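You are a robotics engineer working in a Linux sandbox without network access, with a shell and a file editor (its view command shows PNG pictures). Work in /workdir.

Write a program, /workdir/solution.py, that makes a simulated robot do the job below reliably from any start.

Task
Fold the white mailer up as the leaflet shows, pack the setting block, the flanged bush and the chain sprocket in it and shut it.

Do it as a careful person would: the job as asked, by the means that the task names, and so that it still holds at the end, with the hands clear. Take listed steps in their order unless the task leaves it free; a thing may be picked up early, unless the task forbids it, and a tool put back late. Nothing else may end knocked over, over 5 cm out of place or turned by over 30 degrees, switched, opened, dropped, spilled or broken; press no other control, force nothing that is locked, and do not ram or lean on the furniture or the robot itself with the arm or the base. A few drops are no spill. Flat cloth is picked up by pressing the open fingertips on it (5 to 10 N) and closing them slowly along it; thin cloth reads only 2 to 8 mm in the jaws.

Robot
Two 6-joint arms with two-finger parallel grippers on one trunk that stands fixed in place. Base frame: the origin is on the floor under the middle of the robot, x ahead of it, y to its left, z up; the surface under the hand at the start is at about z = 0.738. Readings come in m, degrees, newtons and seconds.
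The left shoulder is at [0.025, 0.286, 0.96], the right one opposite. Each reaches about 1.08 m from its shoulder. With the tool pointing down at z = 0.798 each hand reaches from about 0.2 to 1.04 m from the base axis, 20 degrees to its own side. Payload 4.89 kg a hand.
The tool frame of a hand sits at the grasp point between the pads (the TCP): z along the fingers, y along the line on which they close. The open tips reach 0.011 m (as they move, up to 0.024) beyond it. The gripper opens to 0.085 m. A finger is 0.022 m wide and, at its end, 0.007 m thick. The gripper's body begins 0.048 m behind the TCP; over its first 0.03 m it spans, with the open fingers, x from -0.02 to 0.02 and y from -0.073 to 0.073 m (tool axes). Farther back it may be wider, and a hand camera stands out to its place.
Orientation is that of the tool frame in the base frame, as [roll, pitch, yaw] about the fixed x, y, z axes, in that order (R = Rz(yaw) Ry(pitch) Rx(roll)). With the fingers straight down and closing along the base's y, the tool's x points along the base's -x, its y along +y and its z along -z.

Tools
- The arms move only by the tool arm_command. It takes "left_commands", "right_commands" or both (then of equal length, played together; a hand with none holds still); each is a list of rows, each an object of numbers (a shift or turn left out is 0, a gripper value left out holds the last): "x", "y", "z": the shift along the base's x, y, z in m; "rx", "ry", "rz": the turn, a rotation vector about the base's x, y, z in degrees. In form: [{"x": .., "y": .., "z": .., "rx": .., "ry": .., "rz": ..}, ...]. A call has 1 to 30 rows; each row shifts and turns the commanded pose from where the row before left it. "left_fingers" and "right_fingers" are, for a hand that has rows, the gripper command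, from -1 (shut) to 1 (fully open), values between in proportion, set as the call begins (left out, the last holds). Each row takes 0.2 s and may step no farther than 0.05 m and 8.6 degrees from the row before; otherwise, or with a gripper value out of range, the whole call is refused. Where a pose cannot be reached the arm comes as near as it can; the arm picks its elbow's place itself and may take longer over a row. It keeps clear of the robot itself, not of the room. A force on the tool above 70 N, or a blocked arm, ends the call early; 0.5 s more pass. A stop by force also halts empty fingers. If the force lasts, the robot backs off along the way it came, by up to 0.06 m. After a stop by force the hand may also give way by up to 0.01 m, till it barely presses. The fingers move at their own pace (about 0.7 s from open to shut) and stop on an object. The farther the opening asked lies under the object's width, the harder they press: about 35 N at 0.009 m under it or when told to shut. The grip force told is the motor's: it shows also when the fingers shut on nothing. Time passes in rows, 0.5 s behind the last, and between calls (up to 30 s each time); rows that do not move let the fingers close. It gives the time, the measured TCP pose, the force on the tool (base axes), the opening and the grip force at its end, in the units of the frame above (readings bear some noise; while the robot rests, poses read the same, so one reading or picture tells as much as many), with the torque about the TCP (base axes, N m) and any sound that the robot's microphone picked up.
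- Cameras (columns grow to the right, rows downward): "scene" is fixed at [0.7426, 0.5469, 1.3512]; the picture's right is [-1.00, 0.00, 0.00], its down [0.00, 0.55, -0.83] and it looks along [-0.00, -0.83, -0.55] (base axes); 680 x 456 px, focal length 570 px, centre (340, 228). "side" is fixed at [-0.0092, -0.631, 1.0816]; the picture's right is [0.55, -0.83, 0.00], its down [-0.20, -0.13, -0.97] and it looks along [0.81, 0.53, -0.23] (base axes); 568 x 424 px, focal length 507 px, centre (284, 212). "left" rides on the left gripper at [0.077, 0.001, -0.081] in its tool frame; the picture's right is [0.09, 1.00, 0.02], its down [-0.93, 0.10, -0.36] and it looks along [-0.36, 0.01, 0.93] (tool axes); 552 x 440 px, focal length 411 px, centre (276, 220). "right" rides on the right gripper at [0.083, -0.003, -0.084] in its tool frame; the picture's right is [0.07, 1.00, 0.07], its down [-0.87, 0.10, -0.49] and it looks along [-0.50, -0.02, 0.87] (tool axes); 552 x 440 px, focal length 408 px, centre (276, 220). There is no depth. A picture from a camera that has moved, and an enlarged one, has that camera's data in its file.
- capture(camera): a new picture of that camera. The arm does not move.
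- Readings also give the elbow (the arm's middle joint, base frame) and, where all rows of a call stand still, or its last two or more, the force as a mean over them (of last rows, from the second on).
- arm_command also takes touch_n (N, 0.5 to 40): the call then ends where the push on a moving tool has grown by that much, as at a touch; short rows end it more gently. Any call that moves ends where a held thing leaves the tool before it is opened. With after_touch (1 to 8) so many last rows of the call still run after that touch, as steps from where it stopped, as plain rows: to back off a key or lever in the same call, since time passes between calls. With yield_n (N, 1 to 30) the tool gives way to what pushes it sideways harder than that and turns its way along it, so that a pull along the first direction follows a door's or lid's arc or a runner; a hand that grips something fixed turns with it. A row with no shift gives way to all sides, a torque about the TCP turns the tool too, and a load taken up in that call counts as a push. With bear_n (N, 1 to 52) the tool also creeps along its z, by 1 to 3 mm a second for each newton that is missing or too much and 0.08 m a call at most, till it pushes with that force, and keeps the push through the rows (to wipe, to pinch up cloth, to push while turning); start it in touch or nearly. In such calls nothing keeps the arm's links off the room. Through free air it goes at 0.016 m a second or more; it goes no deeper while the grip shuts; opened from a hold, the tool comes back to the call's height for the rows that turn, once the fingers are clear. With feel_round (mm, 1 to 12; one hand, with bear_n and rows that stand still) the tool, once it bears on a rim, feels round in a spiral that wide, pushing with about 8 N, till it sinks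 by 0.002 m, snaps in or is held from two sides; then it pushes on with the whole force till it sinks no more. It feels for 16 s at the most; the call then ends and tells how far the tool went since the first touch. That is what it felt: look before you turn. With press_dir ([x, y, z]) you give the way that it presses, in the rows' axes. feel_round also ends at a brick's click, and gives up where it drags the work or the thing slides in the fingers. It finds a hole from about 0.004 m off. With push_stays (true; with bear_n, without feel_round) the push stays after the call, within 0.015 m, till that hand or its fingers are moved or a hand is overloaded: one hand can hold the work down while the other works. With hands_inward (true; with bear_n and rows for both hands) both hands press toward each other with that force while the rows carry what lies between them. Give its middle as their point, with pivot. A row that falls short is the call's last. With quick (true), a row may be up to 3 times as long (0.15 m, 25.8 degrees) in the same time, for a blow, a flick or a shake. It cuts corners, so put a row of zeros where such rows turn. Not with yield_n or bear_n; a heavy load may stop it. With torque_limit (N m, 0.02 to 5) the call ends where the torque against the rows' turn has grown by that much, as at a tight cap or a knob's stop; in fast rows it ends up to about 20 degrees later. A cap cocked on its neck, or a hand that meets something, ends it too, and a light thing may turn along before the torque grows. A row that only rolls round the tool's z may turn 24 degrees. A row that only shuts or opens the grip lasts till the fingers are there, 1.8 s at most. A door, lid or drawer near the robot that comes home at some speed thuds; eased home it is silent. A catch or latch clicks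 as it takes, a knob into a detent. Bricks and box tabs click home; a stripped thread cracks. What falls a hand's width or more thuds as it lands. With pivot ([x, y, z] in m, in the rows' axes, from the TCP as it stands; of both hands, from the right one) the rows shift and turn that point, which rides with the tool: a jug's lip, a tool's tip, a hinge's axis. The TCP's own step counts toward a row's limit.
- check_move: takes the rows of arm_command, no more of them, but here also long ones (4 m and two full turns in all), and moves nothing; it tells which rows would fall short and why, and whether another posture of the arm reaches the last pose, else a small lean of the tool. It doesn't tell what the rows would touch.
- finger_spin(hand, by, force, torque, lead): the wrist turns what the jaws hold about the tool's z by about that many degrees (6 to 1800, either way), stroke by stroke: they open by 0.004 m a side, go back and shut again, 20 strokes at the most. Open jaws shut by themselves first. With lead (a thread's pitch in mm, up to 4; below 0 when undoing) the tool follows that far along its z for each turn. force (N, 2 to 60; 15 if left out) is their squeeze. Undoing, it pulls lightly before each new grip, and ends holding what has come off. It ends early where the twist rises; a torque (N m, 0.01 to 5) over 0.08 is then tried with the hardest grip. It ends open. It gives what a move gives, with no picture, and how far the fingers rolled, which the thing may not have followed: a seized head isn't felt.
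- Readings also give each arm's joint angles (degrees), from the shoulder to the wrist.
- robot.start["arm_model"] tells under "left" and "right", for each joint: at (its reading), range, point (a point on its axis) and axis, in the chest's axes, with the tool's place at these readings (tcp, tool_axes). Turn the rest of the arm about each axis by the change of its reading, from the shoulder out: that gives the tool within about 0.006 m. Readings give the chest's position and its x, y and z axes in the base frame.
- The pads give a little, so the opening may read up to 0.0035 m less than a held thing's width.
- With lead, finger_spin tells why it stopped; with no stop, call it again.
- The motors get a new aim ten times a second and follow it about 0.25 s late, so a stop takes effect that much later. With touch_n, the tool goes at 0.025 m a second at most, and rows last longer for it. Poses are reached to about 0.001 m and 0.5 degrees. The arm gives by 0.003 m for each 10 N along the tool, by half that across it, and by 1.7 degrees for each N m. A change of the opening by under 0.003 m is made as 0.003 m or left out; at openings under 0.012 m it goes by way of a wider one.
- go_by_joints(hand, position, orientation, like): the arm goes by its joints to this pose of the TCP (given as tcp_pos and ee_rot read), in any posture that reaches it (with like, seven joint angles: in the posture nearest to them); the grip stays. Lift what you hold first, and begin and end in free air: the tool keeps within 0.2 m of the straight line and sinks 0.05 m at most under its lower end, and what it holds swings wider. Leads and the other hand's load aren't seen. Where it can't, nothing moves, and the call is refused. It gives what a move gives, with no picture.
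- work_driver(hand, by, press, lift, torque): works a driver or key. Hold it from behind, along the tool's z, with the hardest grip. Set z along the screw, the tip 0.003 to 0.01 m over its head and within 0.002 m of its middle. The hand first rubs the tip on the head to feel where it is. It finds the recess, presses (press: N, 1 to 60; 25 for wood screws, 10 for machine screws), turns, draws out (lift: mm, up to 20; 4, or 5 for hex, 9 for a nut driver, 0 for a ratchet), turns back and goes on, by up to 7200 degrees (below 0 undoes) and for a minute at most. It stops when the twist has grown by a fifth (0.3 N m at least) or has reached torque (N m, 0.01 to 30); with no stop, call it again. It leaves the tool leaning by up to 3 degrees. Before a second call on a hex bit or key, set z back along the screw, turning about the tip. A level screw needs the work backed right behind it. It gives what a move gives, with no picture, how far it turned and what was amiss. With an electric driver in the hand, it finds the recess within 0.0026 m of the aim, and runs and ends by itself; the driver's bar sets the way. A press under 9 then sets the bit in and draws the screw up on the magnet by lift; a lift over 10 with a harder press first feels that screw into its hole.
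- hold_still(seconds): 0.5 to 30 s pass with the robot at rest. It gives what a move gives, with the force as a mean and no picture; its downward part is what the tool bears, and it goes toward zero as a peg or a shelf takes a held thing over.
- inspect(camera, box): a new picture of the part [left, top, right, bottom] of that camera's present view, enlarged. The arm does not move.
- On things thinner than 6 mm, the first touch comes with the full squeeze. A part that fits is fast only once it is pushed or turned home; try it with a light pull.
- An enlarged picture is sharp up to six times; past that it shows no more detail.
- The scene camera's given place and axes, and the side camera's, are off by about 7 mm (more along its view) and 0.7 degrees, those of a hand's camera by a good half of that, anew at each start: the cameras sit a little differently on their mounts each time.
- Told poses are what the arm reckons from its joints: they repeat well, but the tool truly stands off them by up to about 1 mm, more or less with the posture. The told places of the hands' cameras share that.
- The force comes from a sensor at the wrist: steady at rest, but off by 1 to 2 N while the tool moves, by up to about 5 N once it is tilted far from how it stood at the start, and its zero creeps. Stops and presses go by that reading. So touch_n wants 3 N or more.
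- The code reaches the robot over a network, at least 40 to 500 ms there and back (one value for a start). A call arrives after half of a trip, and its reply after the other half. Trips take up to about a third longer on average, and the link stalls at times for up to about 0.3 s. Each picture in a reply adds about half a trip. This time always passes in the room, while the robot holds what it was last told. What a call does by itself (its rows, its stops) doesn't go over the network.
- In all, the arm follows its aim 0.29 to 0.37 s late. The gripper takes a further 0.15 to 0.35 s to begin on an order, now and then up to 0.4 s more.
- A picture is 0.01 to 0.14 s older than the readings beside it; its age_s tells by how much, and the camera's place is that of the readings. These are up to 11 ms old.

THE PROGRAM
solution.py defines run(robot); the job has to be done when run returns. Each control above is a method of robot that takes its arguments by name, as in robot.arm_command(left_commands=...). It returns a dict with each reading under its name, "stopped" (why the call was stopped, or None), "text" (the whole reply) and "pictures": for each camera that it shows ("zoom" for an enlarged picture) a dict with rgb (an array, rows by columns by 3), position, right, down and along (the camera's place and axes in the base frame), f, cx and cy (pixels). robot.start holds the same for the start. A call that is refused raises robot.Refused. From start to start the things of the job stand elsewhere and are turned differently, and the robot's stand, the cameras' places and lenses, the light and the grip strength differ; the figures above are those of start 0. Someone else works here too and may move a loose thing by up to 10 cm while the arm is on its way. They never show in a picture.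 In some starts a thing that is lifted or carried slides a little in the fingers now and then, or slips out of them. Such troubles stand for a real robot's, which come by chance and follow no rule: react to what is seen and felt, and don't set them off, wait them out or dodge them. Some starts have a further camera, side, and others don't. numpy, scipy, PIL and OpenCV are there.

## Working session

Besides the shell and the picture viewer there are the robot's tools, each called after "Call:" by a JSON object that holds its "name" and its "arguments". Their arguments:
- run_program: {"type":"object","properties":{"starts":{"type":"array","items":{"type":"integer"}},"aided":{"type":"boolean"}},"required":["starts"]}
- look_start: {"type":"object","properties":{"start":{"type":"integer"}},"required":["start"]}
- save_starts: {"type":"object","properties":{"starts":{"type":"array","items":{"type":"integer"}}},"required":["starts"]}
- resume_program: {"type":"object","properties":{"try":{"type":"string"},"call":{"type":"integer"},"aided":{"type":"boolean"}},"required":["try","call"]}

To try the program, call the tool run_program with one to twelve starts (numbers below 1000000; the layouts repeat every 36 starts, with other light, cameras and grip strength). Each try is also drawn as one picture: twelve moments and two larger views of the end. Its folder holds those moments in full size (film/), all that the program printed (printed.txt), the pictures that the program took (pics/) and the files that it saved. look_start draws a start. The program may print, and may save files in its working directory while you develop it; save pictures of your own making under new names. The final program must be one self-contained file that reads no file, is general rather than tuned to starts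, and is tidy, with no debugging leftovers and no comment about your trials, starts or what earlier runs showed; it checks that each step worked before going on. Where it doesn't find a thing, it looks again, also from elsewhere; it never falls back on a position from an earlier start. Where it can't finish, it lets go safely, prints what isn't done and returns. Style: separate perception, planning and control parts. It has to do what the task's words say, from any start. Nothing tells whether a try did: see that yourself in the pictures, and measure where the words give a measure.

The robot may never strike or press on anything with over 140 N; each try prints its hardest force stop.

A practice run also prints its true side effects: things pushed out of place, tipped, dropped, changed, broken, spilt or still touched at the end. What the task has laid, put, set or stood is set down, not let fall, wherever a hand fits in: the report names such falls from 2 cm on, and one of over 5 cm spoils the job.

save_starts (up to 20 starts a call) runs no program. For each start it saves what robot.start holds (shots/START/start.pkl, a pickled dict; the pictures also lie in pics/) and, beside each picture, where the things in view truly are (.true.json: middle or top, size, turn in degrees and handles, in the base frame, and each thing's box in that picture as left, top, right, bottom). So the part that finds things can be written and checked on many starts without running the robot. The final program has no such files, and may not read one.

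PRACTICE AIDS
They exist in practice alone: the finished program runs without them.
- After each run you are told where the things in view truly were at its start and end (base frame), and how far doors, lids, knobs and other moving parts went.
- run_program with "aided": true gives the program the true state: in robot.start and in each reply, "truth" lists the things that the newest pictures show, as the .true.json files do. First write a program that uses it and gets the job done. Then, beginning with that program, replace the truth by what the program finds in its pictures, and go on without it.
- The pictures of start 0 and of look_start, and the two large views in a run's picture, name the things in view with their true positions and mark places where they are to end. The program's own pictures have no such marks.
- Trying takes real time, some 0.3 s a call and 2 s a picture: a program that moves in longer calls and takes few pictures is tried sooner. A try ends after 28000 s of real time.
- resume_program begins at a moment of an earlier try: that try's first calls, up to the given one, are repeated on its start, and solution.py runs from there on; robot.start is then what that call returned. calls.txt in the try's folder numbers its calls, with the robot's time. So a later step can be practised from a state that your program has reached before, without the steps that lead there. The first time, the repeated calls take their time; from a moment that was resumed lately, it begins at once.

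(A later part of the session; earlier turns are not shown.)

```bash
cd /workdir && cat src/c1_plans.py src/d_control.py
```

```text
# ---- where to look from --------------------------------------------------------------

BENCH_HEIGHT = 738.0  # as the robot's description gives it; measured before it is relied on
SURVEY = [((560, 430, 490), (790, 450)), ((720, 200, 490), (720, 420)),
          ((560, 130, 490), (790, 80)), ((675, 150, 450), (755, 130)),
          ((720, 430, 420), (740, 30))]  # eye and target of the left camera, over the bench


def rest_pose(side):
    return tool((520, -side * 430, BENCH_HEIGHT + 330), -Z, -X)


def viewing_pose(camera, eye, target):
    """The hand's pose that shows the target a little above the fingers in the picture."""
    along = unit(np.subtract(target, eye))
    right = unit(np.cross(Z, along))
    lens = pose(np.stack([right, np.cross(along, right), along], 1), eye) @ turn(X, -7)
    return lens @ inverse(camera.mount)


def overlook(hand, target, distance):
    """A pose within reach that shows the target, from as steeply above as can be."""
    bearing = unit((target - hand.arm.points[0]) * (1, 1, 0))
    for slant in (20, 30, 40, 50, 60):
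        c, s = cos_sin(slant)
        goal = viewing_pose(hand.camera, target + distance * (c * Z - s * bearing), target)
        if hand.arm.reaches(goal):
            return goal
    raise Trouble("no place within reach shows what is to be looked at")


# ---- sliding the flat blank ----------------------------------------------------------

BALANCE = np.array([0.0, 42.0, CARD])  # the blank's middle: it sweeps least when turned about it
TURNING_DEPTH, WALLS_DEPTH, SIDES_DEPTH, PACKING_DEPTH = 130.0, 45.0, 15.0, 80.0


def station(bench, blank, depth, yaw=0.0):
    """The mailer's frame when its base lies this far in from the bench's edge."""
    return bench.frame @ level(0, depth, 0, yaw) @ inverse(rigid(blank)) @ blank


def overhanging_side(bench):
    """The side panel to bring over the bench's edge, so that both walls lie in the wrists' range."""
    return -1 if yaw_of(bench.frame) > -90 else 1


def walls_station(bench, blank, side):
    """Where the walls are raised: with a side over the edge, and turned half way toward the robot."""
    return (station(bench, blank, WALLS_DEPTH, -90 * side)
            @ turn(Z, -(yaw_of(bench.frame) + 90) / 2, (side * 68, 99, 0)))


def slid(frame, place, angle):
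    """Frames of the blank as its middle goes straight to the place while it turns."""
    middle = apply(frame, BALANCE)
    return [shift(*(place - middle) * (share, share, 0)) @ turn(Z, angle * share, middle) @ frame
            for share in np.linspace(0, 1, 9)]


def plan_strokes(bench, frame, goal):
    """Strokes that take the blank to the goal, each as (number of hands, frames on the way)."""
    strokes, turntable = [], apply(bench.frame, (0, TURNING_DEPTH, 0))
    along, depth, _ = apply(inverse(bench.frame) @ frame, BALANCE)
    angle = wrap(yaw_of(goal) - yaw_of(frame))
    if abs(along) > 80 or depth > TURNING_DEPTH + 20 or (depth < 90 and abs(angle) > 20):
        way = slid(frame, apply(bench.frame, (along, TURNING_DEPTH, 0)), 0)
        strokes.append((1, way + slid(way[-1], turntable, 0)))
    count = int(abs(angle) / 50) + 1
    for place in [turntable] * (count - 1) + [apply(goal, BALANCE)]:
        strokes.append((2, slid(strokes[-1][1][-1] if strokes else frame, place, angle / count)))
    return strokes


def turning_spot(bench, frames, side):
    """Where on the blank a fingertip has most leverage while it stays over the bench."""
    spots = corners(range(-170, 171, 10), range(-80, 231, 10), [CARD])
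    spots = spots[within(BLANK, spots) > 17]
    ways = np.array([apply(inverse(bench.frame) @ frame, np.vstack([spots, BALANCE]))
                     for frame in frames])
    arms = ways[:, :-1] - ways[:, -1:]
    merit = np.minimum(side * arms[..., 0], 160).min(0) - 0.5 * np.abs(arms[..., 1].mean(0))
    return spots[np.argmax(merit - 1000 * (ways[:, :-1, 1].min(0) < 25))]


def fingertip_path(hand, frames, spot):
    """Poses that ride on a spot of the blank, leaning no more than reach asks for."""
    halfway = rigid(frames[len(frames) // 2])
    point = apply(halfway, spot)
    bearing = unit((point - hand.arm.points[0]) * (1, 1, 0))
    for lean in (0, 12, 25, 38):
        c, s = cos_sin(lean)
        local = inverse(halfway) @ tool(point, s * bearing - c * Z, -bearing, (min(lean, 8), 0, 0))
        path = [rigid(frame) @ local for frame in frames]
        if hand.arm.reaches(*path[::4], path[-1]):
            return path
    raise Trouble("the blank lies out of reach")


# ---- folding: poses of a hand in the mailer's frame ----------------------------------
# `side` is -1 for the mailer's left and 1 for its right, `end` -1 for its front and 1 for its back.

WALLS, EARS = {-1: "front", 1: "back"}, {-1: "front ear", 1: "back ear"}
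WALL_OVERBEND, EAR_OVERBEND, WING_OVERBEND, FLAP_BEND = 141, 140, 160, 110
CREASE_SETS_IN = 18  # seconds; a crease held that long keeps about 0.6 of its bend


def wall_grip(side, end, angle):
    """Holding the front or back wall by its corner that overhangs the bench."""
    (c, s), x, y = (cos_sin(45), 66, -78) if end < 0 else (cos_sin(35), 68, 99)
    flat = tool((side * x, y, CARD / 2), (-side * c, -end * s, 0), np.array([-side * s, end * c, 0]))
    wall = PANELS[WALLS[end]]
    return turn(wall.axis, angle, wall.hinge) @ flat


def front_wall_grip(side):
    return tool((0, -54, 22), -Z, side * X)


def base_hold(side):
    return tool((side * 20, 12, 12), (-side * 0.3, 0.55, -1), -Y, (8, 0, 0))


EAR_OPENING = 44.0


def ear_push(side, end, angle, gap=0.0):
    """The tip of one open finger against an ear that is folded this far."""
    c, s = cos_sin(angle)
    wall_lean = 33 / np.tan(np.radians(np.interp(angle, (0, 30, 90, 140), (80, 89, 89, 85))))
    off = CARD / 2 + 3.5 * abs(c) + gap
    x, y = EAR_X + 28 * c + off * s, WALL_Y + wall_lean - 28 * s + off * c
    return tool((side * x, end * (y + EAR_OPENING / 2 + 3.5), 33), (-side * 0.866, 0, -0.5), -Z,
                (-11, 0, tip_level(EAR_OPENING)))


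def ear_pinch(side, end):
    """Squeezing a folded ear against its wall."""
    return tool((side * 58, end * 49, 33), (-side * 0.866, 0, -0.5), -Z, (-11, 0, 0))


UPRIGHT = 88.0  # a wall that leans in is in the way of the side walls
TILT_PER_DROP = {"front": 0.95, "back": 1.25}  # degrees for each millimetre that held ears sink


def ears_grip(side, z, x=EAR_X):
    """Holding both ears of a side where they meet."""
    c, s = cos_sin(35)
    return tool((side * x, -3, z), (0, s, -c), -Y, (0, 0, -18.5))


ROLL_OPENING = 50.0


def side_push(side, x, y, z, lean, opening=0.0, thickness=7.0):
    """The inner fingertip at a point by the side panel; the hand leans outward and off the lid."""
    c, s = cos_sin(lean)
    upright = tool((0, 0, 0), (-side * s, 0, -c), -Y,
                   (0, side * (opening / 2 + thickness), tip_level(opening)))
    return shift(side * x, min(y, -8), z) @ turn(X, np.interp(lean, (35, 55), (12, 0))) @ upright


def side_lift(side, y):
    """Down past the bench's edge, under the side panel's overhang, and up with it."""
    path = [side_push(side, x, y, z, 55) for x, z in ((207, 30), (207, -12), (174, -12))]
    for angle in steps(0, 60, 10):
        c, s = cos_sin(angle)
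        path.append(side_push(side, SIDE_X + 87 * c + 1.5 * s, np.interp(angle, (20, 60), (y, 0)),
                              1.5 + 87 * s - 1.5 * c, np.interp(angle, (35, 90), (55, 35))))
    return path


def side_roll(side):
    """The inner wall is rolled over the ears until the open fingers straddle the double wall."""
    path = []
    for angle in steps(0, 150, 8):
        (c, s), (half_c, half_s) = cos_sin(angle), cos_sin(angle / 2)
        path.append(side_push(side, SIDE_X - 6 * half_s - 33 * s + 1.5 * c, 0,
                              51.5 + 6 * half_c + 33 * c + 1.5 * s,
                              np.interp(angle, (0, 100), (35, 0)), ROLL_OPENING,
                              np.interp(angle, (70, 110), (7, 0))))
    return path


def side_wall_grip(side, z, x=EAR_X):
    return tool((side * x, -6, z), (0, 0.21, -1), -Y)


def from_side(side, point, lean, contact=(0, 0, 0)):
    c, s = cos_sin(lean)
    return tool(point, (-side * s, 0, -c), side * X, contact)


def lid_grip(side):
    return from_side(side, (side * 58, WALL_Y, 116), 55)


def flap_grip(side):
    return turn(X, 55, (0, WALL_Y, LID_Z + LID_LENGTH)) @ from_side(side, (side * 42, WALL_Y, 171), 55)


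def wing_push(side, angle, gap=0.0):
    (c, s), off = cos_sin(angle), CARD / 2 + gap
    return from_side(side, (side * (WING_X + 28 * c + off * s),
                            WALL_Y - 28 * s + off * c + 8 * np.clip(3 * c, -1, 1), 115), 60, (-11, 0, 0))


def on_flap(lid, flap, radius, gap=0.0):
    """The y and z of a point on the flap's outer face."""
    (c, s), (flap_c, flap_s), off = cos_sin(lid), cos_sin(lid + flap), CARD / 2 + gap
    return (WALL_Y - LID_LENGTH * s - radius * flap_s + off * flap_c,
            LID_Z + LID_LENGTH * c + radius * flap_c + off * flap_s)


def flap_push(side, angle, gap=0.0):
    y, z = on_flap(0, angle, 30, gap)
    return from_side(side, (side * 25, y + 8 * np.clip(3 * cos_sin(angle)[0], -1, 1), z), 35, (11, 0, 0))


def from_front(y, z, lean):
    c, s = cos_sin(lean)
    return tool((0, y, z), (0, s, -c), -Y, (-11, 0, 0))


def tuck_path(lid, flap):
    """A fingertip on the flap draws the lid down and leads the flap in behind the front wall."""
    def touching(lid, flap, gap=0.0):
        return from_front(*on_flap(lid, flap, 25, gap), np.interp(lid + flap, (90, 180), (0, 45)))

    path = [touching(lid, flap, 35), touching(lid, flap, 3)]
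    for share in steps(0, 1, 0.04)[1:]:
        path.append(touching(lid + (74.5 - lid) * share, np.interp(
            share, (0, 0.11, 0.34, 0.67, 0.86, 1), (flap, 75, 95, 108, 111, 106))))
    return path


# ---- moving the parts ----------------------------------------------------------------

SEATS = {Sprocket: (-33, 19, 20), Bush: (30, 24, 20), Block: (13, -23, 3)}  # x, y, the hand's lean
OVER_PARTS, OVER_WALLS, ROUND_WINGS = 30.0, 68.0, 215.0


class Grasp:
    """A way to take a part: the jaws close along `yaw` and the hand leans about that line."""

    def __init__(self, hand, yaw, lean, width):
        self.hand, self.yaw, self.lean, self.width = hand, yaw, lean, width
        self.opening = min(width + 22, 85)

    def at(self, place, yaw=None):
        c, s = cos_sin(self.lean)
        return level(*place, self.yaw if yaw is None else yaw) @ tool(
            (0, 0, 14 + self.lean / 15), (0, s, -c), -Y, (0, 0, tip_level(self.width) - 6))

    def clearance(self, place, others, bench, box):
        """The least gap between the open hand and other parts, the leaflet and the open box."""
        bodies = finger_bodies(self.opening) + WRIST_BODIES
        points = apply(self.at(place), np.vstack([(body + body[:, None]).reshape(-1, 3) / 2
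                                                  for body in bodies]))
        heights = points[:, 2] - place[2]
        gaps = [np.where(bench.depth_of(points) > 300, bench.room(points) + 0.35 * heights, 99)]
        gaps += [np.linalg.norm(points[heights < 25, :2] - other.place[:2], axis=1) - other.radius
                 for other in others]
        if box is not None:
            beyond = np.abs(apply(inverse(box), points)) - (115, 55, 195)
            gaps.append(np.linalg.norm(np.maximum(beyond, 0), axis=1) - 25)
        return min(gap.min() for gap in gaps)


def plan_grasp(part, frame, hands, others, bench, box=None, to_pack=False, least_gap=-12.0):
    """The best grasp of the part where it has this frame, or None. With to_pack, one that fits in
    the box as well."""
    place, options = frame[:3, 3], []
    on_right = apply(inverse(bench.frame if box is None else box), place)[0] > 0
    for hand in hands:
        own_side = bool((hand.side > 0) == on_right)
        bearing = place - hand.arm.points[0]
        easy = np.degrees(np.arctan2(bearing[1], bearing[0])) - 90
        if isinstance(part, Block):
            ways = [(easy + wrap(yaw_of(frame) + across - easy, 180), width)
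                    for across, width in ((0, part.grip_width), (90, part.width))[:2 - to_pack]]
        else:
            ways = [(easy + change, part.grip_width) for change in range(-90, 91, 15)]
        leans = [SEATS[type(part)][2]] * own_side if to_pack else (3, 20, 35, 50)
        for (yaw, width), lean in itertools.product(ways, leans):
            grasp = Grasp(hand, yaw, lean, width * part.size)
            gap = grasp.clearance(place, others, bench, box)
            if gap > least_gap:
                options.append((min(gap, 15) - abs(yaw - easy) / 20 - lean / 8 + 5 * own_side, grasp))
    for _, grasp in sorted(options, key=lambda option: -option[0]):
        if grasp.hand.arm.reaches(grasp.at(place), backed(grasp.at(place), 110)):
            return grasp
    return None


def keep_clear(bench, strokes):
    """How deep points lie in the area that the blank sweeps or the hands need for folding."""
    outlines = [apply(frame, at_height(BLANK, 0)) for _, frames in strokes for frame in frames]
    outlines.append(apply(bench.frame, circle(195, 0, (0, WALLS_DEPTH))))
    outlines.append(apply(bench.frame, at_height(mirrored([(290, 0), (290, 160)]), 0)))
    return Region(bench.chart, np.any([bench.chart.fill(outline) for outline in outlines], 0))


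def plan_parking(part, grasp, hands, others, bench, box, needed):
    """The nearest free frame for a part from which it can be packed, and the grasp's yaw there."""
    spots = apply(bench.frame, corners(range(-600, 601, 20), range(80, 401, 20), [0]))
    spots = spots[(needed(spots) < -60) & (bench.bare(spots) > 38) & (bench.room(spots) > 70)]
    for other in others:
        spots = spots[np.linalg.norm(spots - other.place, axis=1) > 95]
    for spot in sorted(spots, key=lambda spot: np.linalg.norm(spot - part.place)):
        for change in (0, -30, 30, -60, 60, -90, 90):
            frame = level(*spot, yaw_of(part.frame) + change)
            square = abs(wrap(yaw_of(frame) - yaw_of(box), 180)) < 50 or not isinstance(part, Block)
            if (square and plan_grasp(part, frame, hands, others, bench, box, True, 10)
                    and grasp.hand.arm.reaches(grasp.at(spot, grasp.yaw + change))):
                return frame, grasp.yaw + change
    return None


# ======================================================================================
# Control
# ======================================================================================

class Rig:
    """The link to the robot: turns paths of poses into rows and keeps the latest readings."""

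    def __init__(self, robot):
        self.robot = robot
        self.reading = robot.start
        self.sounds = ""
        self.left, self.right = Hand(self, "left", -1), Hand(self, "right", 1)
        self.hands = (self.left, self.right)

    def on(self, side):
        return self.right if side > 0 else self.left

    def call(self, control, **arguments):
        try:
            reply = getattr(self.robot, control)(**arguments)
        except self.robot.Refused as refusal:
            raise Trouble(f"{control} was refused: {refusal}") from refusal
        if "left_tcp_pos" in reply:
            self.reading = reply
        self.sounds += str(reply.get("heard") or "")
        return reply

    def wait(self, seconds):
        self.call("hold_still", seconds=seconds)

    def move(self, paths, openings=None, step=30.0, turn_step=7.0, **options):
        """Lead each hand through its poses, the hands in step with one another."""
        hands = list(paths)
        rows, last = [], [hand.aim for hand in hands]
        for goal in zip(*paths.values()):
            goal = [rigid(p) for p in goal]
            spans = [np.linalg.norm(difference(a, b), axis=1) for a, b in zip(last, goal)]
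            count = max(1, int(np.ceil(np.max(np.array(spans) / (step, turn_step)))))
            rows += [[between(a, b, (k + 1) / count) for a, b in zip(last, goal)]
                     for k in range(count)]
            last = goal
        for hand, opening in (openings or {}).items():
            options[hand.name + "_fingers"] = float(np.clip(opening / 42.5 - 1, -1, 1))
        for first in range(0, len(rows), 30):
            batch = rows[first:first + 30]
            commands = {hand.name + "_commands": [hand.row_to(row[k]) for row in batch]
                        for k, hand in enumerate(hands)}
            reply = self.call("arm_command", **commands, **options)
            if not reply["stopped"] and "out of reach" not in reply["text"]:
                continue
            for hand in hands:
                hand.aim = hand.pose
            why = reply["stopped"] or "a pose is out of reach"
            if "left the tool" in why and any(hand.loaded for hand in hands):
                raise Slipped(why)
            if "left the tool" in why:
                gaps = [np.linalg.norm(difference(hands[0].aim, row[0])) for row in batch]
                rest = rows[first + int(np.argmin(gaps)):]
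                return self.move(dict(zip(hands, zip(*rest))), None, step, turn_step, **options)
            if "touch_n" in options and "force on the tool changed" in why:
                return True
            raise Trouble(why)
        return False


class Hand:
    """One arm with its gripper and camera. `side` is -1 for the left one, 1 for the right."""

    def __init__(self, rig, name, side):
        self.rig, self.name, self.side = rig, name, side
        self.arm = Arm(rig.reading["arm_model"][name], rig.reading["chest position"])
        self.aim = self.pose
        self.camera = Camera(inverse(self.pose) @ told_pose(rig.reading["pictures"][name]))
        self.loaded = False

    def read(self, what):
        return np.array(self.rig.reading[f"{self.name}_{what}"], float)

    @property
    def pose(self):
        axes = Rotation.from_euler("xyz", self.read("ee_rot"), degrees=True).as_matrix()
        return pose(axes, self.read("tcp_pos") * 1000) @ shift(0, 0, TIP)

    @property
    def opening(self):
        return float(self.read("gripper_width")) * 1000

    @property
    def joints(self):
        return self.read("joint angles")[Arm.MOVING]

    @property
    def other(self):
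        return self.rig.on(-self.side)

    def row_to(self, goal):
        moved, turned = difference(backed(self.aim, TIP), backed(goal, TIP))
        self.aim = goal
        return dict(zip(("x", "y", "z", "rx", "ry", "rz"), map(float, [*moved / 1000, *turned])))

    def move(self, *poses, opening=None, **options):
        return self.rig.move({self: poses}, None if opening is None else {self: opening}, **options)

    def settle(self):
        """In free air, take out what the hand stands off its aim."""
        goal, self.aim = self.aim, self.pose
        self.move(goal)

    def fly(self, goal, opening=None):
        """Go straight through free air, turning the way that the wrist's range allows."""
        goal, self.aim = rigid(goal), self.pose
        start, end = self.joints, self.arm.posture(goal)
        if end is None:
            raise Trouble(f"the {self.name} arm has no posture for a pose")
        shares = np.linspace(0, 1, int(np.abs(end - start).max() / 15) + 2)[1:-1]
        way = [pose(self.arm.forward(start + (end - start) * share)[0][:3, :3],
                    between(self.aim, goal, share)[:3, 3]) for share in shares]
        self.move(*way, goal, goal, opening=opening, step=45.0, turn_step=8.0)

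    def travel(self, goal, floor, opening=None):
        """Fly up to the height `floor`, over to the goal and down to it."""
        for way in (self.pose, goal):
            if way[2, 3] < floor - 5:
                self.fly(self.arm.drawn_in(raised(way, floor - way[2, 3])))
        self.fly(goal, opening)

    def swing(self, goal, flipped):
        """Go by the joints, to the posture with the wrist flipped over or to the usual one."""
        goal = rigid(goal)
        posture = self.arm.posture(goal, flipped)
        if posture is None:
            raise Trouble(f"the {self.name} arm has no posture for a pose")
        angles = Rotation.from_matrix(goal[:3, :3]).as_euler("xyz", degrees=True)
        self.rig.call("go_by_joints", hand=self.name, orientation=angles.tolist(),
                      position=(backed(goal, TIP)[:3, 3] / 1000).tolist(),
                      like=np.insert(posture, 2, 0.0).tolist())
        self.aim = self.pose

    def grip(self, opening):
        self.move(self.aim, opening=opening)
        return self.opening

    def press(self, force, rows=6):
        """Bear down with this force, and keep it while the other hand works."""
        self.move(*[self.aim] * rows, bear_n=force, press_dir=[0, 0, -1], push_stays=True)
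        self.aim = self.pose

    def sink(self, depth, most_force):
        """Go down against a resistance under which the arm gives; returns how far it went."""
        top = self.pose[2, 3]
        for _ in range(20):
            left = depth - (top - self.pose[2, 3])
            if left < 0.7 or self.read("force")[2] > most_force:
                break
            self.move(*[raised(self.aim, -min(left / 2.2, 3.5))] * 2)
        self.move(raised(self.aim, self.pose[2, 3] - self.aim[2, 3] - 1))
        return top - self.pose[2, 3]

    def lift(self, height):
        self.aim = self.pose
        self.move(raised(self.aim, height))

    def picture(self):
        picture = self.rig.call("capture", camera=self.name)["pictures"][self.name]
        hidden = [apply(self.pose, body) for body in finger_bodies(self.opening)]
        hidden += [apply(self.other.pose, body)
                   for body in finger_bodies(self.other.opening) + WRIST_BODIES]
        return View(picture, self.camera, hidden)

    def look(self, viewpoint):
        self.fly(viewpoint, 0)
        return self.picture()
```

```bash
cd /workdir && cat src/a_geometry.py src/b1_shapes.py src/c0_arm.py src/z_debug.py w/x.py w/build.sh w/lg.sh w/cl.sh
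```

```text
"""Fold the white mailer, pack the three parts in it and shut it.

Lengths are in millimetres and angles in degrees. A pose is a 4x4 matrix. A hand's pose has
the tool's axes and its origin between the tips of the shut fingers.

The mailer's frame lies on the bench under the middle of its base: x to its right, y from the
front wall toward the lid. The bench's frame lies on its front edge: x along it, y inward.
"""
import itertools

import cv2
import numpy as np
from scipy.spatial.transform import Rotation

# ======================================================================================
# Geometry
# ======================================================================================

X, Y, Z = np.eye(3)
TIP = 24.0  # shut fingertips beyond the TCP


class Trouble(Exception):
    """A step did not work."""


class Slipped(Trouble):
    """A held part left the fingers."""


def unit(vectors):
    vectors = np.asarray(vectors, float)
    return vectors / (np.linalg.norm(vectors, axis=-1, keepdims=True) + 1e-12)


def cos_sin(angle):
    return np.cos(np.radians(angle)), np.sin(np.radians(angle))


def wrap(angle, period=360.0):
    return (angle + period / 2) % period - period / 2


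def pose(axes, origin):
    matrix = np.eye(4)
    matrix[:3, :3], matrix[:3, 3] = axes, origin
    return matrix


def shift(x, y, z):
    return pose(np.eye(3), (x, y, z))


def rotation(vector):
    return cv2.Rodrigues(np.radians(np.asarray(vector, float)))[0]


def turn(axis, angle, through=(0, 0, 0)):
    axes = rotation(unit(axis) * angle)
    return pose(axes, np.asarray(through) - axes @ through)


def level(x, y, z, yaw):
    return pose(rotation(Z * yaw), (x, y, z))


def yaw_of(frame):
    return np.degrees(np.arctan2(frame[1, 0], frame[0, 0]))


def apply(frame, points):
    return np.asarray(points, float) @ frame[:3, :3].T + frame[:3, 3]


def inverse(frame):
    return np.linalg.inv(frame)


def rigid(frame):
    return pose(frame[:3, :3] / np.linalg.norm(frame[:3, 0]), frame[:3, 3])


def difference(start, end):
    """The shift and the rotation vector that lead from one pose to another."""
    turned = Rotation.from_matrix(rigid(end)[:3, :3] @ rigid(start)[:3, :3].T)
    return end[:3, 3] - start[:3, 3], turned.as_rotvec(degrees=True)


def between(start, end, share):
    moved, turned = difference(start, end)
    return pose(rotation(turned * share) @ start[:3, :3], start[:3, 3] + moved * share)


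def steps(first, last, step):
    return np.linspace(first, last, int(np.ceil(abs(last - first) / step)) + 1)


def at_height(points, z):
    points = np.asarray(points, float)
    return np.concatenate([points, np.full(points.shape[:-1] + (1,), float(z))], -1)


def tool(point, along, camera_side, contact=(0, 0, 0)):
    """The hand's pose that points `along` and puts its own point `contact` on `point`."""
    z = unit(along)
    x = unit(camera_side - z * (z @ camera_side))
    axes = np.stack([x, np.cross(z, x), z], 1)
    return pose(axes, np.asarray(point, float) - axes @ contact)


def backed(hand_pose, distance):
    return hand_pose @ shift(0, 0, -distance)


def raised(hand_pose, height):
    return shift(0, 0, height) @ hand_pose


def tip_level(opening):
    """The z of the fingertips in the hand's frame: the linkage draws them back as it opens."""
    return np.sqrt(57.0 ** 2 - (opening / 2 - 6) ** 2) - 56.7


# ======================================================================================
# Shapes of the mailer and of the hands
# ======================================================================================

CARD = 3.0
WALL_Y, EAR_X, SIDE_X, WING_X = 51.5, 80.0, 83.0, 72.0  # creases
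LID_Z, LID_LENGTH = 51.0, 99.5


def mirrored(half):
    """The whole outline, from its right half."""
    return half + [(-x, y) for x, y in reversed(half) if x]


class Panel:
    """A piece of the flat blank between creases, hinged to its parent."""

    def __init__(self, parent, hinge, axis, outline):
        self.parent, self.hinge, self.axis = parent, np.array([*hinge, CARD / 2]), axis
        self.outline = np.array(outline, float)
        if cv2.contourArea(self.outline.astype("f4"), True) < 0:
            self.outline = self.outline[::-1]
        points, outward = [], []
        for a, b in zip(self.outline, np.roll(self.outline, -1, 0)):
            count = max(1, round(np.linalg.norm(b - a) / 4))
            points += [a + (b - a) * (k + 0.5) / count for k in range(count)]
            outward += [unit([b[1] - a[1], a[0] - b[0]])] * count
        self.rim, self.outward = np.array(points), np.array(outward)


def cut_panels():
    panels = {
        "base": Panel(None, (0, 0), X, mirrored([(83, -51.5), (83, 51.5)])),
        "front": Panel("base", (0, -WALL_Y), -X, mirrored(
            [(0, -89.5), (5.5, -91), (9.5, -95), (11, -100.5), (80.5, -100.5), (80.5, -51.5)])),
        "back": Panel("base", (0, WALL_Y), X, mirrored([(80.5, 51.5), (80.5, 101)])),
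        "lid": Panel("back", (0, 101), X, mirrored([(73, 101), (73, 200.5)])),
        "flap": Panel("lid", (0, 200.5), X, mirrored(
            [(67.5, 200.5), (67.5, 221), (66, 229), (61, 236.5), (54, 241.3), (46, 243)])),
    }
    ear = [(80.5, 54.8), (123.5, 54.8), (127.5, 58.8), (127.5, 82.3), (102.5, 96.5), (80.5, 98.5)]
    wing = [(73, 103.3), (78.5, 104.3), (85, 107.8), (92, 114), (99, 122.5), (105.5, 133),
            (112, 145.3), (112, 179.5), (73, 193.3)]
    for side in (-1, 1):
        for name, parent, hinge, outline in (
                ("front ear", "front", EAR_X, [(x, -y) for x, y in ear]),
                ("back ear", "back", EAR_X, ear),
                ("wing", "lid", WING_X, wing),
                ("outer", "base", SIDE_X, [(83, -53), (133, -53), (133, 53), (83, 53)]),
                ("top", ("outer", side), 133, [(133, -49), (139, -49), (139, 49), (133, 49)]),
                ("inner", ("top", side), 139, [(139, -49), (186.3, -46), (186.3, -10), (189.3, -8),
                                               (189.3, 8), (186.3, 10), (186.3, 46), (139, 49)])):
            panels[name, side] = Panel(parent, (side * hinge, 0), -side * Y,
                                       np.array(outline) * (side, 1))
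    return panels


def within(outline, points):
    """How deep each point lies inside an outline; negative outside."""
    contour = np.asarray(outline, "f4")
    return np.array([cv2.pointPolygonTest(contour, (float(p[0]), float(p[1])), True)
                     for p in points])


PANELS = cut_panels()
CUT_EDGES = {name: np.max([within(other.outline, panel.rim + 0.8 * panel.outward)
                           for other in PANELS.values()], 0) < 0 for name, panel in PANELS.items()}
BLANK = np.array(mirrored(
    [(0, -89.5), (11, -100.5), (80.5, -100.5), (102.5, -96.5), (127.5, -82.3), (127.5, -53),
     (186.3, -46), (189.3, 0), (186.3, 46), (127.5, 53), (127.5, 82.3), (102.5, 96.5), (73, 102),
     (92, 114), (112, 145.3), (112, 179.5), (73, 193.3), (67.5, 221), (61, 236.5), (46, 243)]))


def panel_frames(frame, folds):
    """Each panel's pose, for the mailer's frame and the angles of its creases."""
    frames = {None: frame}
    for name, panel in PANELS.items():
        frames[name] = frames[panel.parent]
        if folds.get(name):
            frames[name] = frames[name] @ turn(panel.axis, folds[name], panel.hinge)
    return frames


def corners(xs, ys, zs):
    return np.array(list(itertools.product(xs, ys, zs)), float)


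def finger_bodies(opening):
    """Convex pieces that hold the fingers, as points in the hand's frame."""
    face, tip = opening / 2, tip_level(opening)
    pad = corners((-11, 11), (face, face + 9), (tip, tip - 38))
    joint = corners((-14, 14), (face, face + 31), (tip - 44, tip - 58))
    link = np.vstack([joint, corners((-20, 20), (0, 70), (-88, -100))])
    pieces = [pad, np.vstack([pad * (1, 1, 0) + (0, 0, tip - 22), joint]), link]
    return [piece * (1, side, 1) for side in (-1, 1) for piece in pieces]


WRIST_BODIES = [corners((-38, 38), (-38, 38), (-75, -310)),
                corners((-55, 100), (-22, 22), (-104, -145))]


# ======================================================================================
# Planning
# ======================================================================================

class Arm:
    """An arm's kinematics, from the model that the robot tells."""

    MOVING = [0, 1, 3, 4, 5, 6]

    def __init__(self, model, chest):
        self.known = np.array(model["at"], float)[self.MOVING]
        self.limits = np.array(model["range"], float)[self.MOVING]
        self.points = (np.array(model["point"])[self.MOVING] + chest) * 1000
        self.axes = unit(np.array(model["axis"])[self.MOVING])
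        self.hand = pose(Rotation.from_matrix(np.array(model["tool_axes"]).T).as_matrix(),
                         (np.array(model["tcp"]) + chest) * 1000) @ shift(0, 0, TIP)

    def forward(self, joints):
        """The hand's pose, and a point and the direction of each joint's axis."""
        frame, points, axes = np.eye(4), [], []
        for point, axis, angle in zip(self.points, self.axes, joints - self.known):
            points.append(apply(frame, point))
            axes.append(frame[:3, :3] @ axis)
            frame = frame @ turn(axis, angle, point)
        return frame @ self.hand, np.array(points), np.array(axes)

    def follow(self, goal, joints):
        """The joint angles near the given ones that reach the pose, and whether they do."""
        for _ in range(30):
            reached, points, axes = self.forward(joints)
            moved, turned = difference(reached, goal)
            error = np.r_[moved, 300 * np.radians(turned)]
            if np.linalg.norm(error) < 0.5:
                return joints, True
            jacobian = np.vstack([np.cross(axes, reached[:3, 3] - points).T, 300 * axes.T])
            change = jacobian.T @ np.linalg.solve(jacobian @ jacobian.T + 10 * np.eye(6), error)
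            joints = joints + np.degrees(change / max(1, np.abs(change).max() / 0.3))
        return joints, False

    def posture(self, goal, flipped=False):
        """Joint angles for the pose with the elbow up, or None if it is out of reach."""
        goal = rigid(goal)
        lean = np.cross(self.hand[:3, 2], goal[:3, 2])
        angle = np.degrees(np.arctan2(np.linalg.norm(lean), self.hand[:3, 2] @ goal[:3, 2]))
        unrolled = pose(rotation(unit(lean) * angle) @ self.hand[:3, :3], goal[:3, 3])
        joints = self.known
        for share in (0.34, 0.67, 1.0):
            joints, _ = self.follow(between(self.hand, unrolled, share), joints)
        roll = yaw_of(inverse(unrolled) @ goal) * np.sign(self.axes[5] @ self.hand[:3, 2])
        joints = joints + np.array([0, 0, 0, 0, 0, roll])
        if flipped:
            joints = joints * (1, 1, 1, 1, -1, 1) + (0, 0, 0, -180, 0, 180)
        joints, reached = self.follow(goal, joints)
        joints[5] = wrap(joints[5])
        return joints if reached and self.slack(joints) > 0 else None

    def slack(self, joints):
        """How far the joint nearest to its end is from it."""
        return min((joints - self.limits[:, 0]).min(), (self.limits[:, 1] - joints).min())

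    def reaches(self, *goals):
        """Whether all the poses are reached with some range to spare."""
        postures = (self.posture(goal) for goal in goals)
        return all(joints is not None and self.slack(joints) > 10 for joints in postures)

    def drawn_in(self, goal):
        """The pose, moved toward the shoulder as far as reach asks for."""
        inward = unit((self.points[0] - goal[:3, 3]) * (1, 1, 0))
        nearer = (shift(*inward * distance) @ goal for distance in range(0, 200, 15))
        return next((candidate for candidate in nearer if self.reaches(candidate)), goal)




import pickle, traceback, sys, io, zlib, base64
RESUME={}; PEEK=(); PEEKCAMS=('scene',)
np.set_printoptions(precision=1,suppress=True,linewidth=200)
_run=run
_short=lambda n: n if isinstance(n,str) else 'lr'[n[1]>0]+n[0].replace('front ','f').replace('back ','b')
def _tname(n):
    if isinstance(n,str): return 'white mailer '+{'front':'front wall','back':'back wall','flap':'tuck flap'}.get(n,n)
    return 'white mailer '+('left ','right ')[n[1]>0]+{'wing':'lid wing','outer':'outer wall','inner':'inner wall','top':'wall top'}.get(n[0],n[0])
class _P(pickle.Pickler):
    def persistent_id(self,o):
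        if o is self.robot: return 'robot'
        if isinstance(o,type) and globals().get(o.__name__) is o: return o.__name__
class _U(pickle.Unpickler):
    def persistent_load(self,k): return self.robot if k=='robot' else globals()[k]
def run(robot):
    out=[]; log=open('log.txt','w'); S={}
    def L(*a): print(*a,file=log,flush=True)
    call=Rig.call; n=[0]
    def call2(self,control,**a):
        r=call(self,control,**a); n[0]+=1; S['r']=r
        if control!='capture':
            who=[f.name for f in traceback.extract_stack() if f.name in vars(Job)][-1:]
            job=S.get('job'); F=job.mailer.frame if job and job.mailer else np.eye(4)
            hs=[h for h in self.hands if h.name+'_commands' in a or a.get('hand')==h.name]
            extra=[l[:170] for l in r['text'].split('\n') if not l.startswith(('left_','right_','chest','time_s','left joints','right joints','stops so far'))]
            L('  ',n[0],r['time_s'],*who,*[k for k in ('bear_n','touch_n','like') if k in a],*[f"{h.name[0]} {apply(inverse(F),h.pose[:3,3])} e{F[:3,:3].T@(h.pose-h.aim)[:3,3]} F{F[:3,:3].T@h.read('force')} w{h.opening:.1f}" for h in hs],*(['!!']+extra if extra else []))
            if who and who[0] in PEEK: peek()
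        return r
    def peek():
        T={}
        for c in PEEKCAMS:
            n[0]+=1; T.update({t['name']:t for t in robot.capture(camera=c).get('truth') or []})
        L('      ',*[f"{_short(k)}={T[_tname(k)]['now']:.1f}" for k in PANELS if k!='base' and _tname(k) in T and abs(T[_tname(k)]['now'])>2],*[T[k][q] for k in T if k=='white mailer' for q in ('centre','yaw')])
    globals().update(peek=peek,L=L)
    Rig.call=call2
    pic=Hand.picture
    def pic2(self):
        v=pic(self); r=S['r']
        out.append(dict(tag=[f.name for f in traceback.extract_stack() if f.name in vars(Job)],call=n[0],hand=self.name,pic=r['pictures'][self.name],poses={k.name:(k.pose,k.opening) for k in self.rig.hands},truth=r.get('truth'),mount=self.camera.mount,error=self.camera.error,wood=self.camera.wood)); v.o=out[-1]
        return v
    Hand.picture=pic2
    def report(job,names,T):
        m=job.mailer; s=f"#{len(out)-1} call {n[0]} agr {m.agreement:.2f} {m.frame[:3,3]} {yaw_of(m.frame):.1f}"
        if 'white mailer' in T:
            fr=panel_frames(m.frame,m.folds)
            E=[apply(m.frame,(0,0,1.5))-np.array(T['white mailer']['centre'])*1000]+[apply(m.frame,PANELS[k].hinge)-np.array(T[_tname(k)]['pivot'])*1000 for k in ('front','back',('outer',1),('outer',-1)) if _tname(k) in T]
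            s+=f" err {m.frame[:3,:3].T@np.mean(E,0)} {wrap(yaw_of(m.frame)-T['white mailer']['yaw']):.1f}"
        L('SEE',s,*[f"{_short(k)}={m.folds[k]:.0f}"+(f"/{T[_tname(k)]['now']:.0f}" if _tname(k) in T else '') for k in names])
    obs=Job.observe
    def obs2(self,hand,vp,creases=(),cases=({},),**k):
        g=(self.mailer.frame,dict(self.mailer.folds),creases,cases); i=len(out)
        try: obs(self,hand,vp,creases,cases,**k)
        except Trouble as t:
            if 'not seen' not in str(t) or not out[-1]['truth']: raise
            L('NOT SEEN')
        finally:
            for o in out[i:]: o['guess']=g
        for o in out[i:]: o['fit']=(self.mailer.frame,dict(self.mailer.folds))
        T={t['name']:t for o in out[i:] for t in o['truth'] or []}; report(self,creases,T); m=self.mailer
        if 'white mailer' in T:
            c=np.array(T['white mailer']['centre'])*1000
            if np.linalg.norm((c-m.frame[:3,3])[:2])>3.5: L('FIXED place'); m.frame=level(*c[:2],m.frame[2,3],T['white mailer']['yaw'])
            for q in creases:
                if _tname(q) in T and abs(T[_tname(q)]['now']-m.folds[q])>10: L('FIXED',q); m.folds[q]=T[_tname(q)]['now']
        return m.folds
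    Job.observe=obs2
    cal=Job.calibrate
    def cal2(self,views,*a):
        r=cal(self,views,*a)
        if r: report(self,(),{t['name']:t for v in views for t in v.o['truth'] or []})
        L('CAL',r,*[np.round(h.camera.error,2).tolist() for h in self.hands],self.mailer and round(np.linalg.norm(self.mailer.frame[:3,0]),4)); return r
    Job.calibrate=cal2
    find=Part.find
    def find2(self,views,*a,**k):
        r=find(self,views,*a,**k); T={t['name']:t for v in views for t in v.o['truth'] or []}
        L('PART',f'#{len(out)-1}',self.name,r,round(self.score,2),*([self.place,round(yaw_of(self.frame)),self.size] if r else []),*(['err',self.place[:2]-np.array(T[self.name]['centre'][:2])*1000] if r and self.name in T else [])); return r
    Part.find=find2
    st=Job.steps
    def st2(self):
        S['job']=self
        def wrapstep(f):
            def g():
                L('STEP',f.__name__,'call',n[0])
                b=io.BytesIO(); p=_P(b); p.robot=robot; keep=self.rig.reading; self.rig.reading={k:v for k,v in keep.items() if k not in('pictures','truth')}; p.dump((self.__dict__,f.__name__,n[0])); self.rig.reading=keep
                open(f'state_{f.__name__}_{n[0]}.txt','wb').write(base64.b64encode(zlib.compress(b.getvalue())))
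                try: f()
                except Trouble: L(traceback.format_exc()); print('at call',n[0],[x.name for x in traceback.extract_tb(sys.exc_info()[2]) if x.name in vars(Job)]); raise
            return g
        todo=st(self); names=[f.__name__ for a,f in todo]
        return [(a,wrapstep(f)) for a,f in todo[names.index(S.get('first',names[0])):names.index(globals().get('LAST') or names[-1])+1]]
    if RESUME:
        def init2(self,robot):
            u=_U(io.BytesIO(zlib.decompress(base64.b64decode(RESUME)))); u.robot=robot
            self.__dict__,S['first'],n[0]=u.load(); S['first']=globals().get('FIRST') or S['first']; n[0]=globals().get('CALL') or n[0]
        Job.__init__=init2
    Job.steps=st2
    try: _run(robot)
    finally:
        pickle.dump(out,open('views.pkl','wb'))
        if S['job'].bench: L('BENCH',S['job'].bench.frame[:3,3],round(yaw_of(S['job'].bench.frame)+90,1))
def adopt(job,x,y,yaw,**folds):
    job.rig.reading=job.rig.robot.start
    for h in job.hands: h.aim=h.pose
    m=job.mailer; m.frame=level(x,y,m.frame[2,3],yaw)@inverse(rigid(m.frame))@m.frame
    m.folds.update({k:folds[_short(k)] for k in PANELS if _short(k) in folds})
PEEK=('roll_side','shut','fold_wing','fold_lid_edges')
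cd /workdir; cat src/[a-e]*.py > solution.py
[ "$1" = final ] || cat src/z_debug.py >> solution.py
[ -f "$1" ] && echo "RESUME='$(cat $1)'" >> solution.py && echo $1
[ -n "$LAST" ] && echo "LAST='$LAST'" >> solution.py
[ -f "$2" ] && cat $2 >> solution.py
python -m py_compile solution.py
for f in /workdir/runs/$1*/log.txt; do echo == $f; grep -v '^  ' $f | grep -v '^Traceback\|^$' | tail -${2:-99} | cut -c1-220;  grep '!!' $f | grep -v 'changed by as much' | cut -c1-330 | tail -${3:-10}; done
# run from-pattern filter n
sed -n "/$2/,\$p" /workdir/runs/$1*/log.txt | grep '^   [0-9]\|^       [a-z]\|^[A-Z]' | grep -v "${3:-observe}" | sed 's/  */ /g; s/\[ /[/g' | cut -c1-${5:-190} | head -${4:-40}
```

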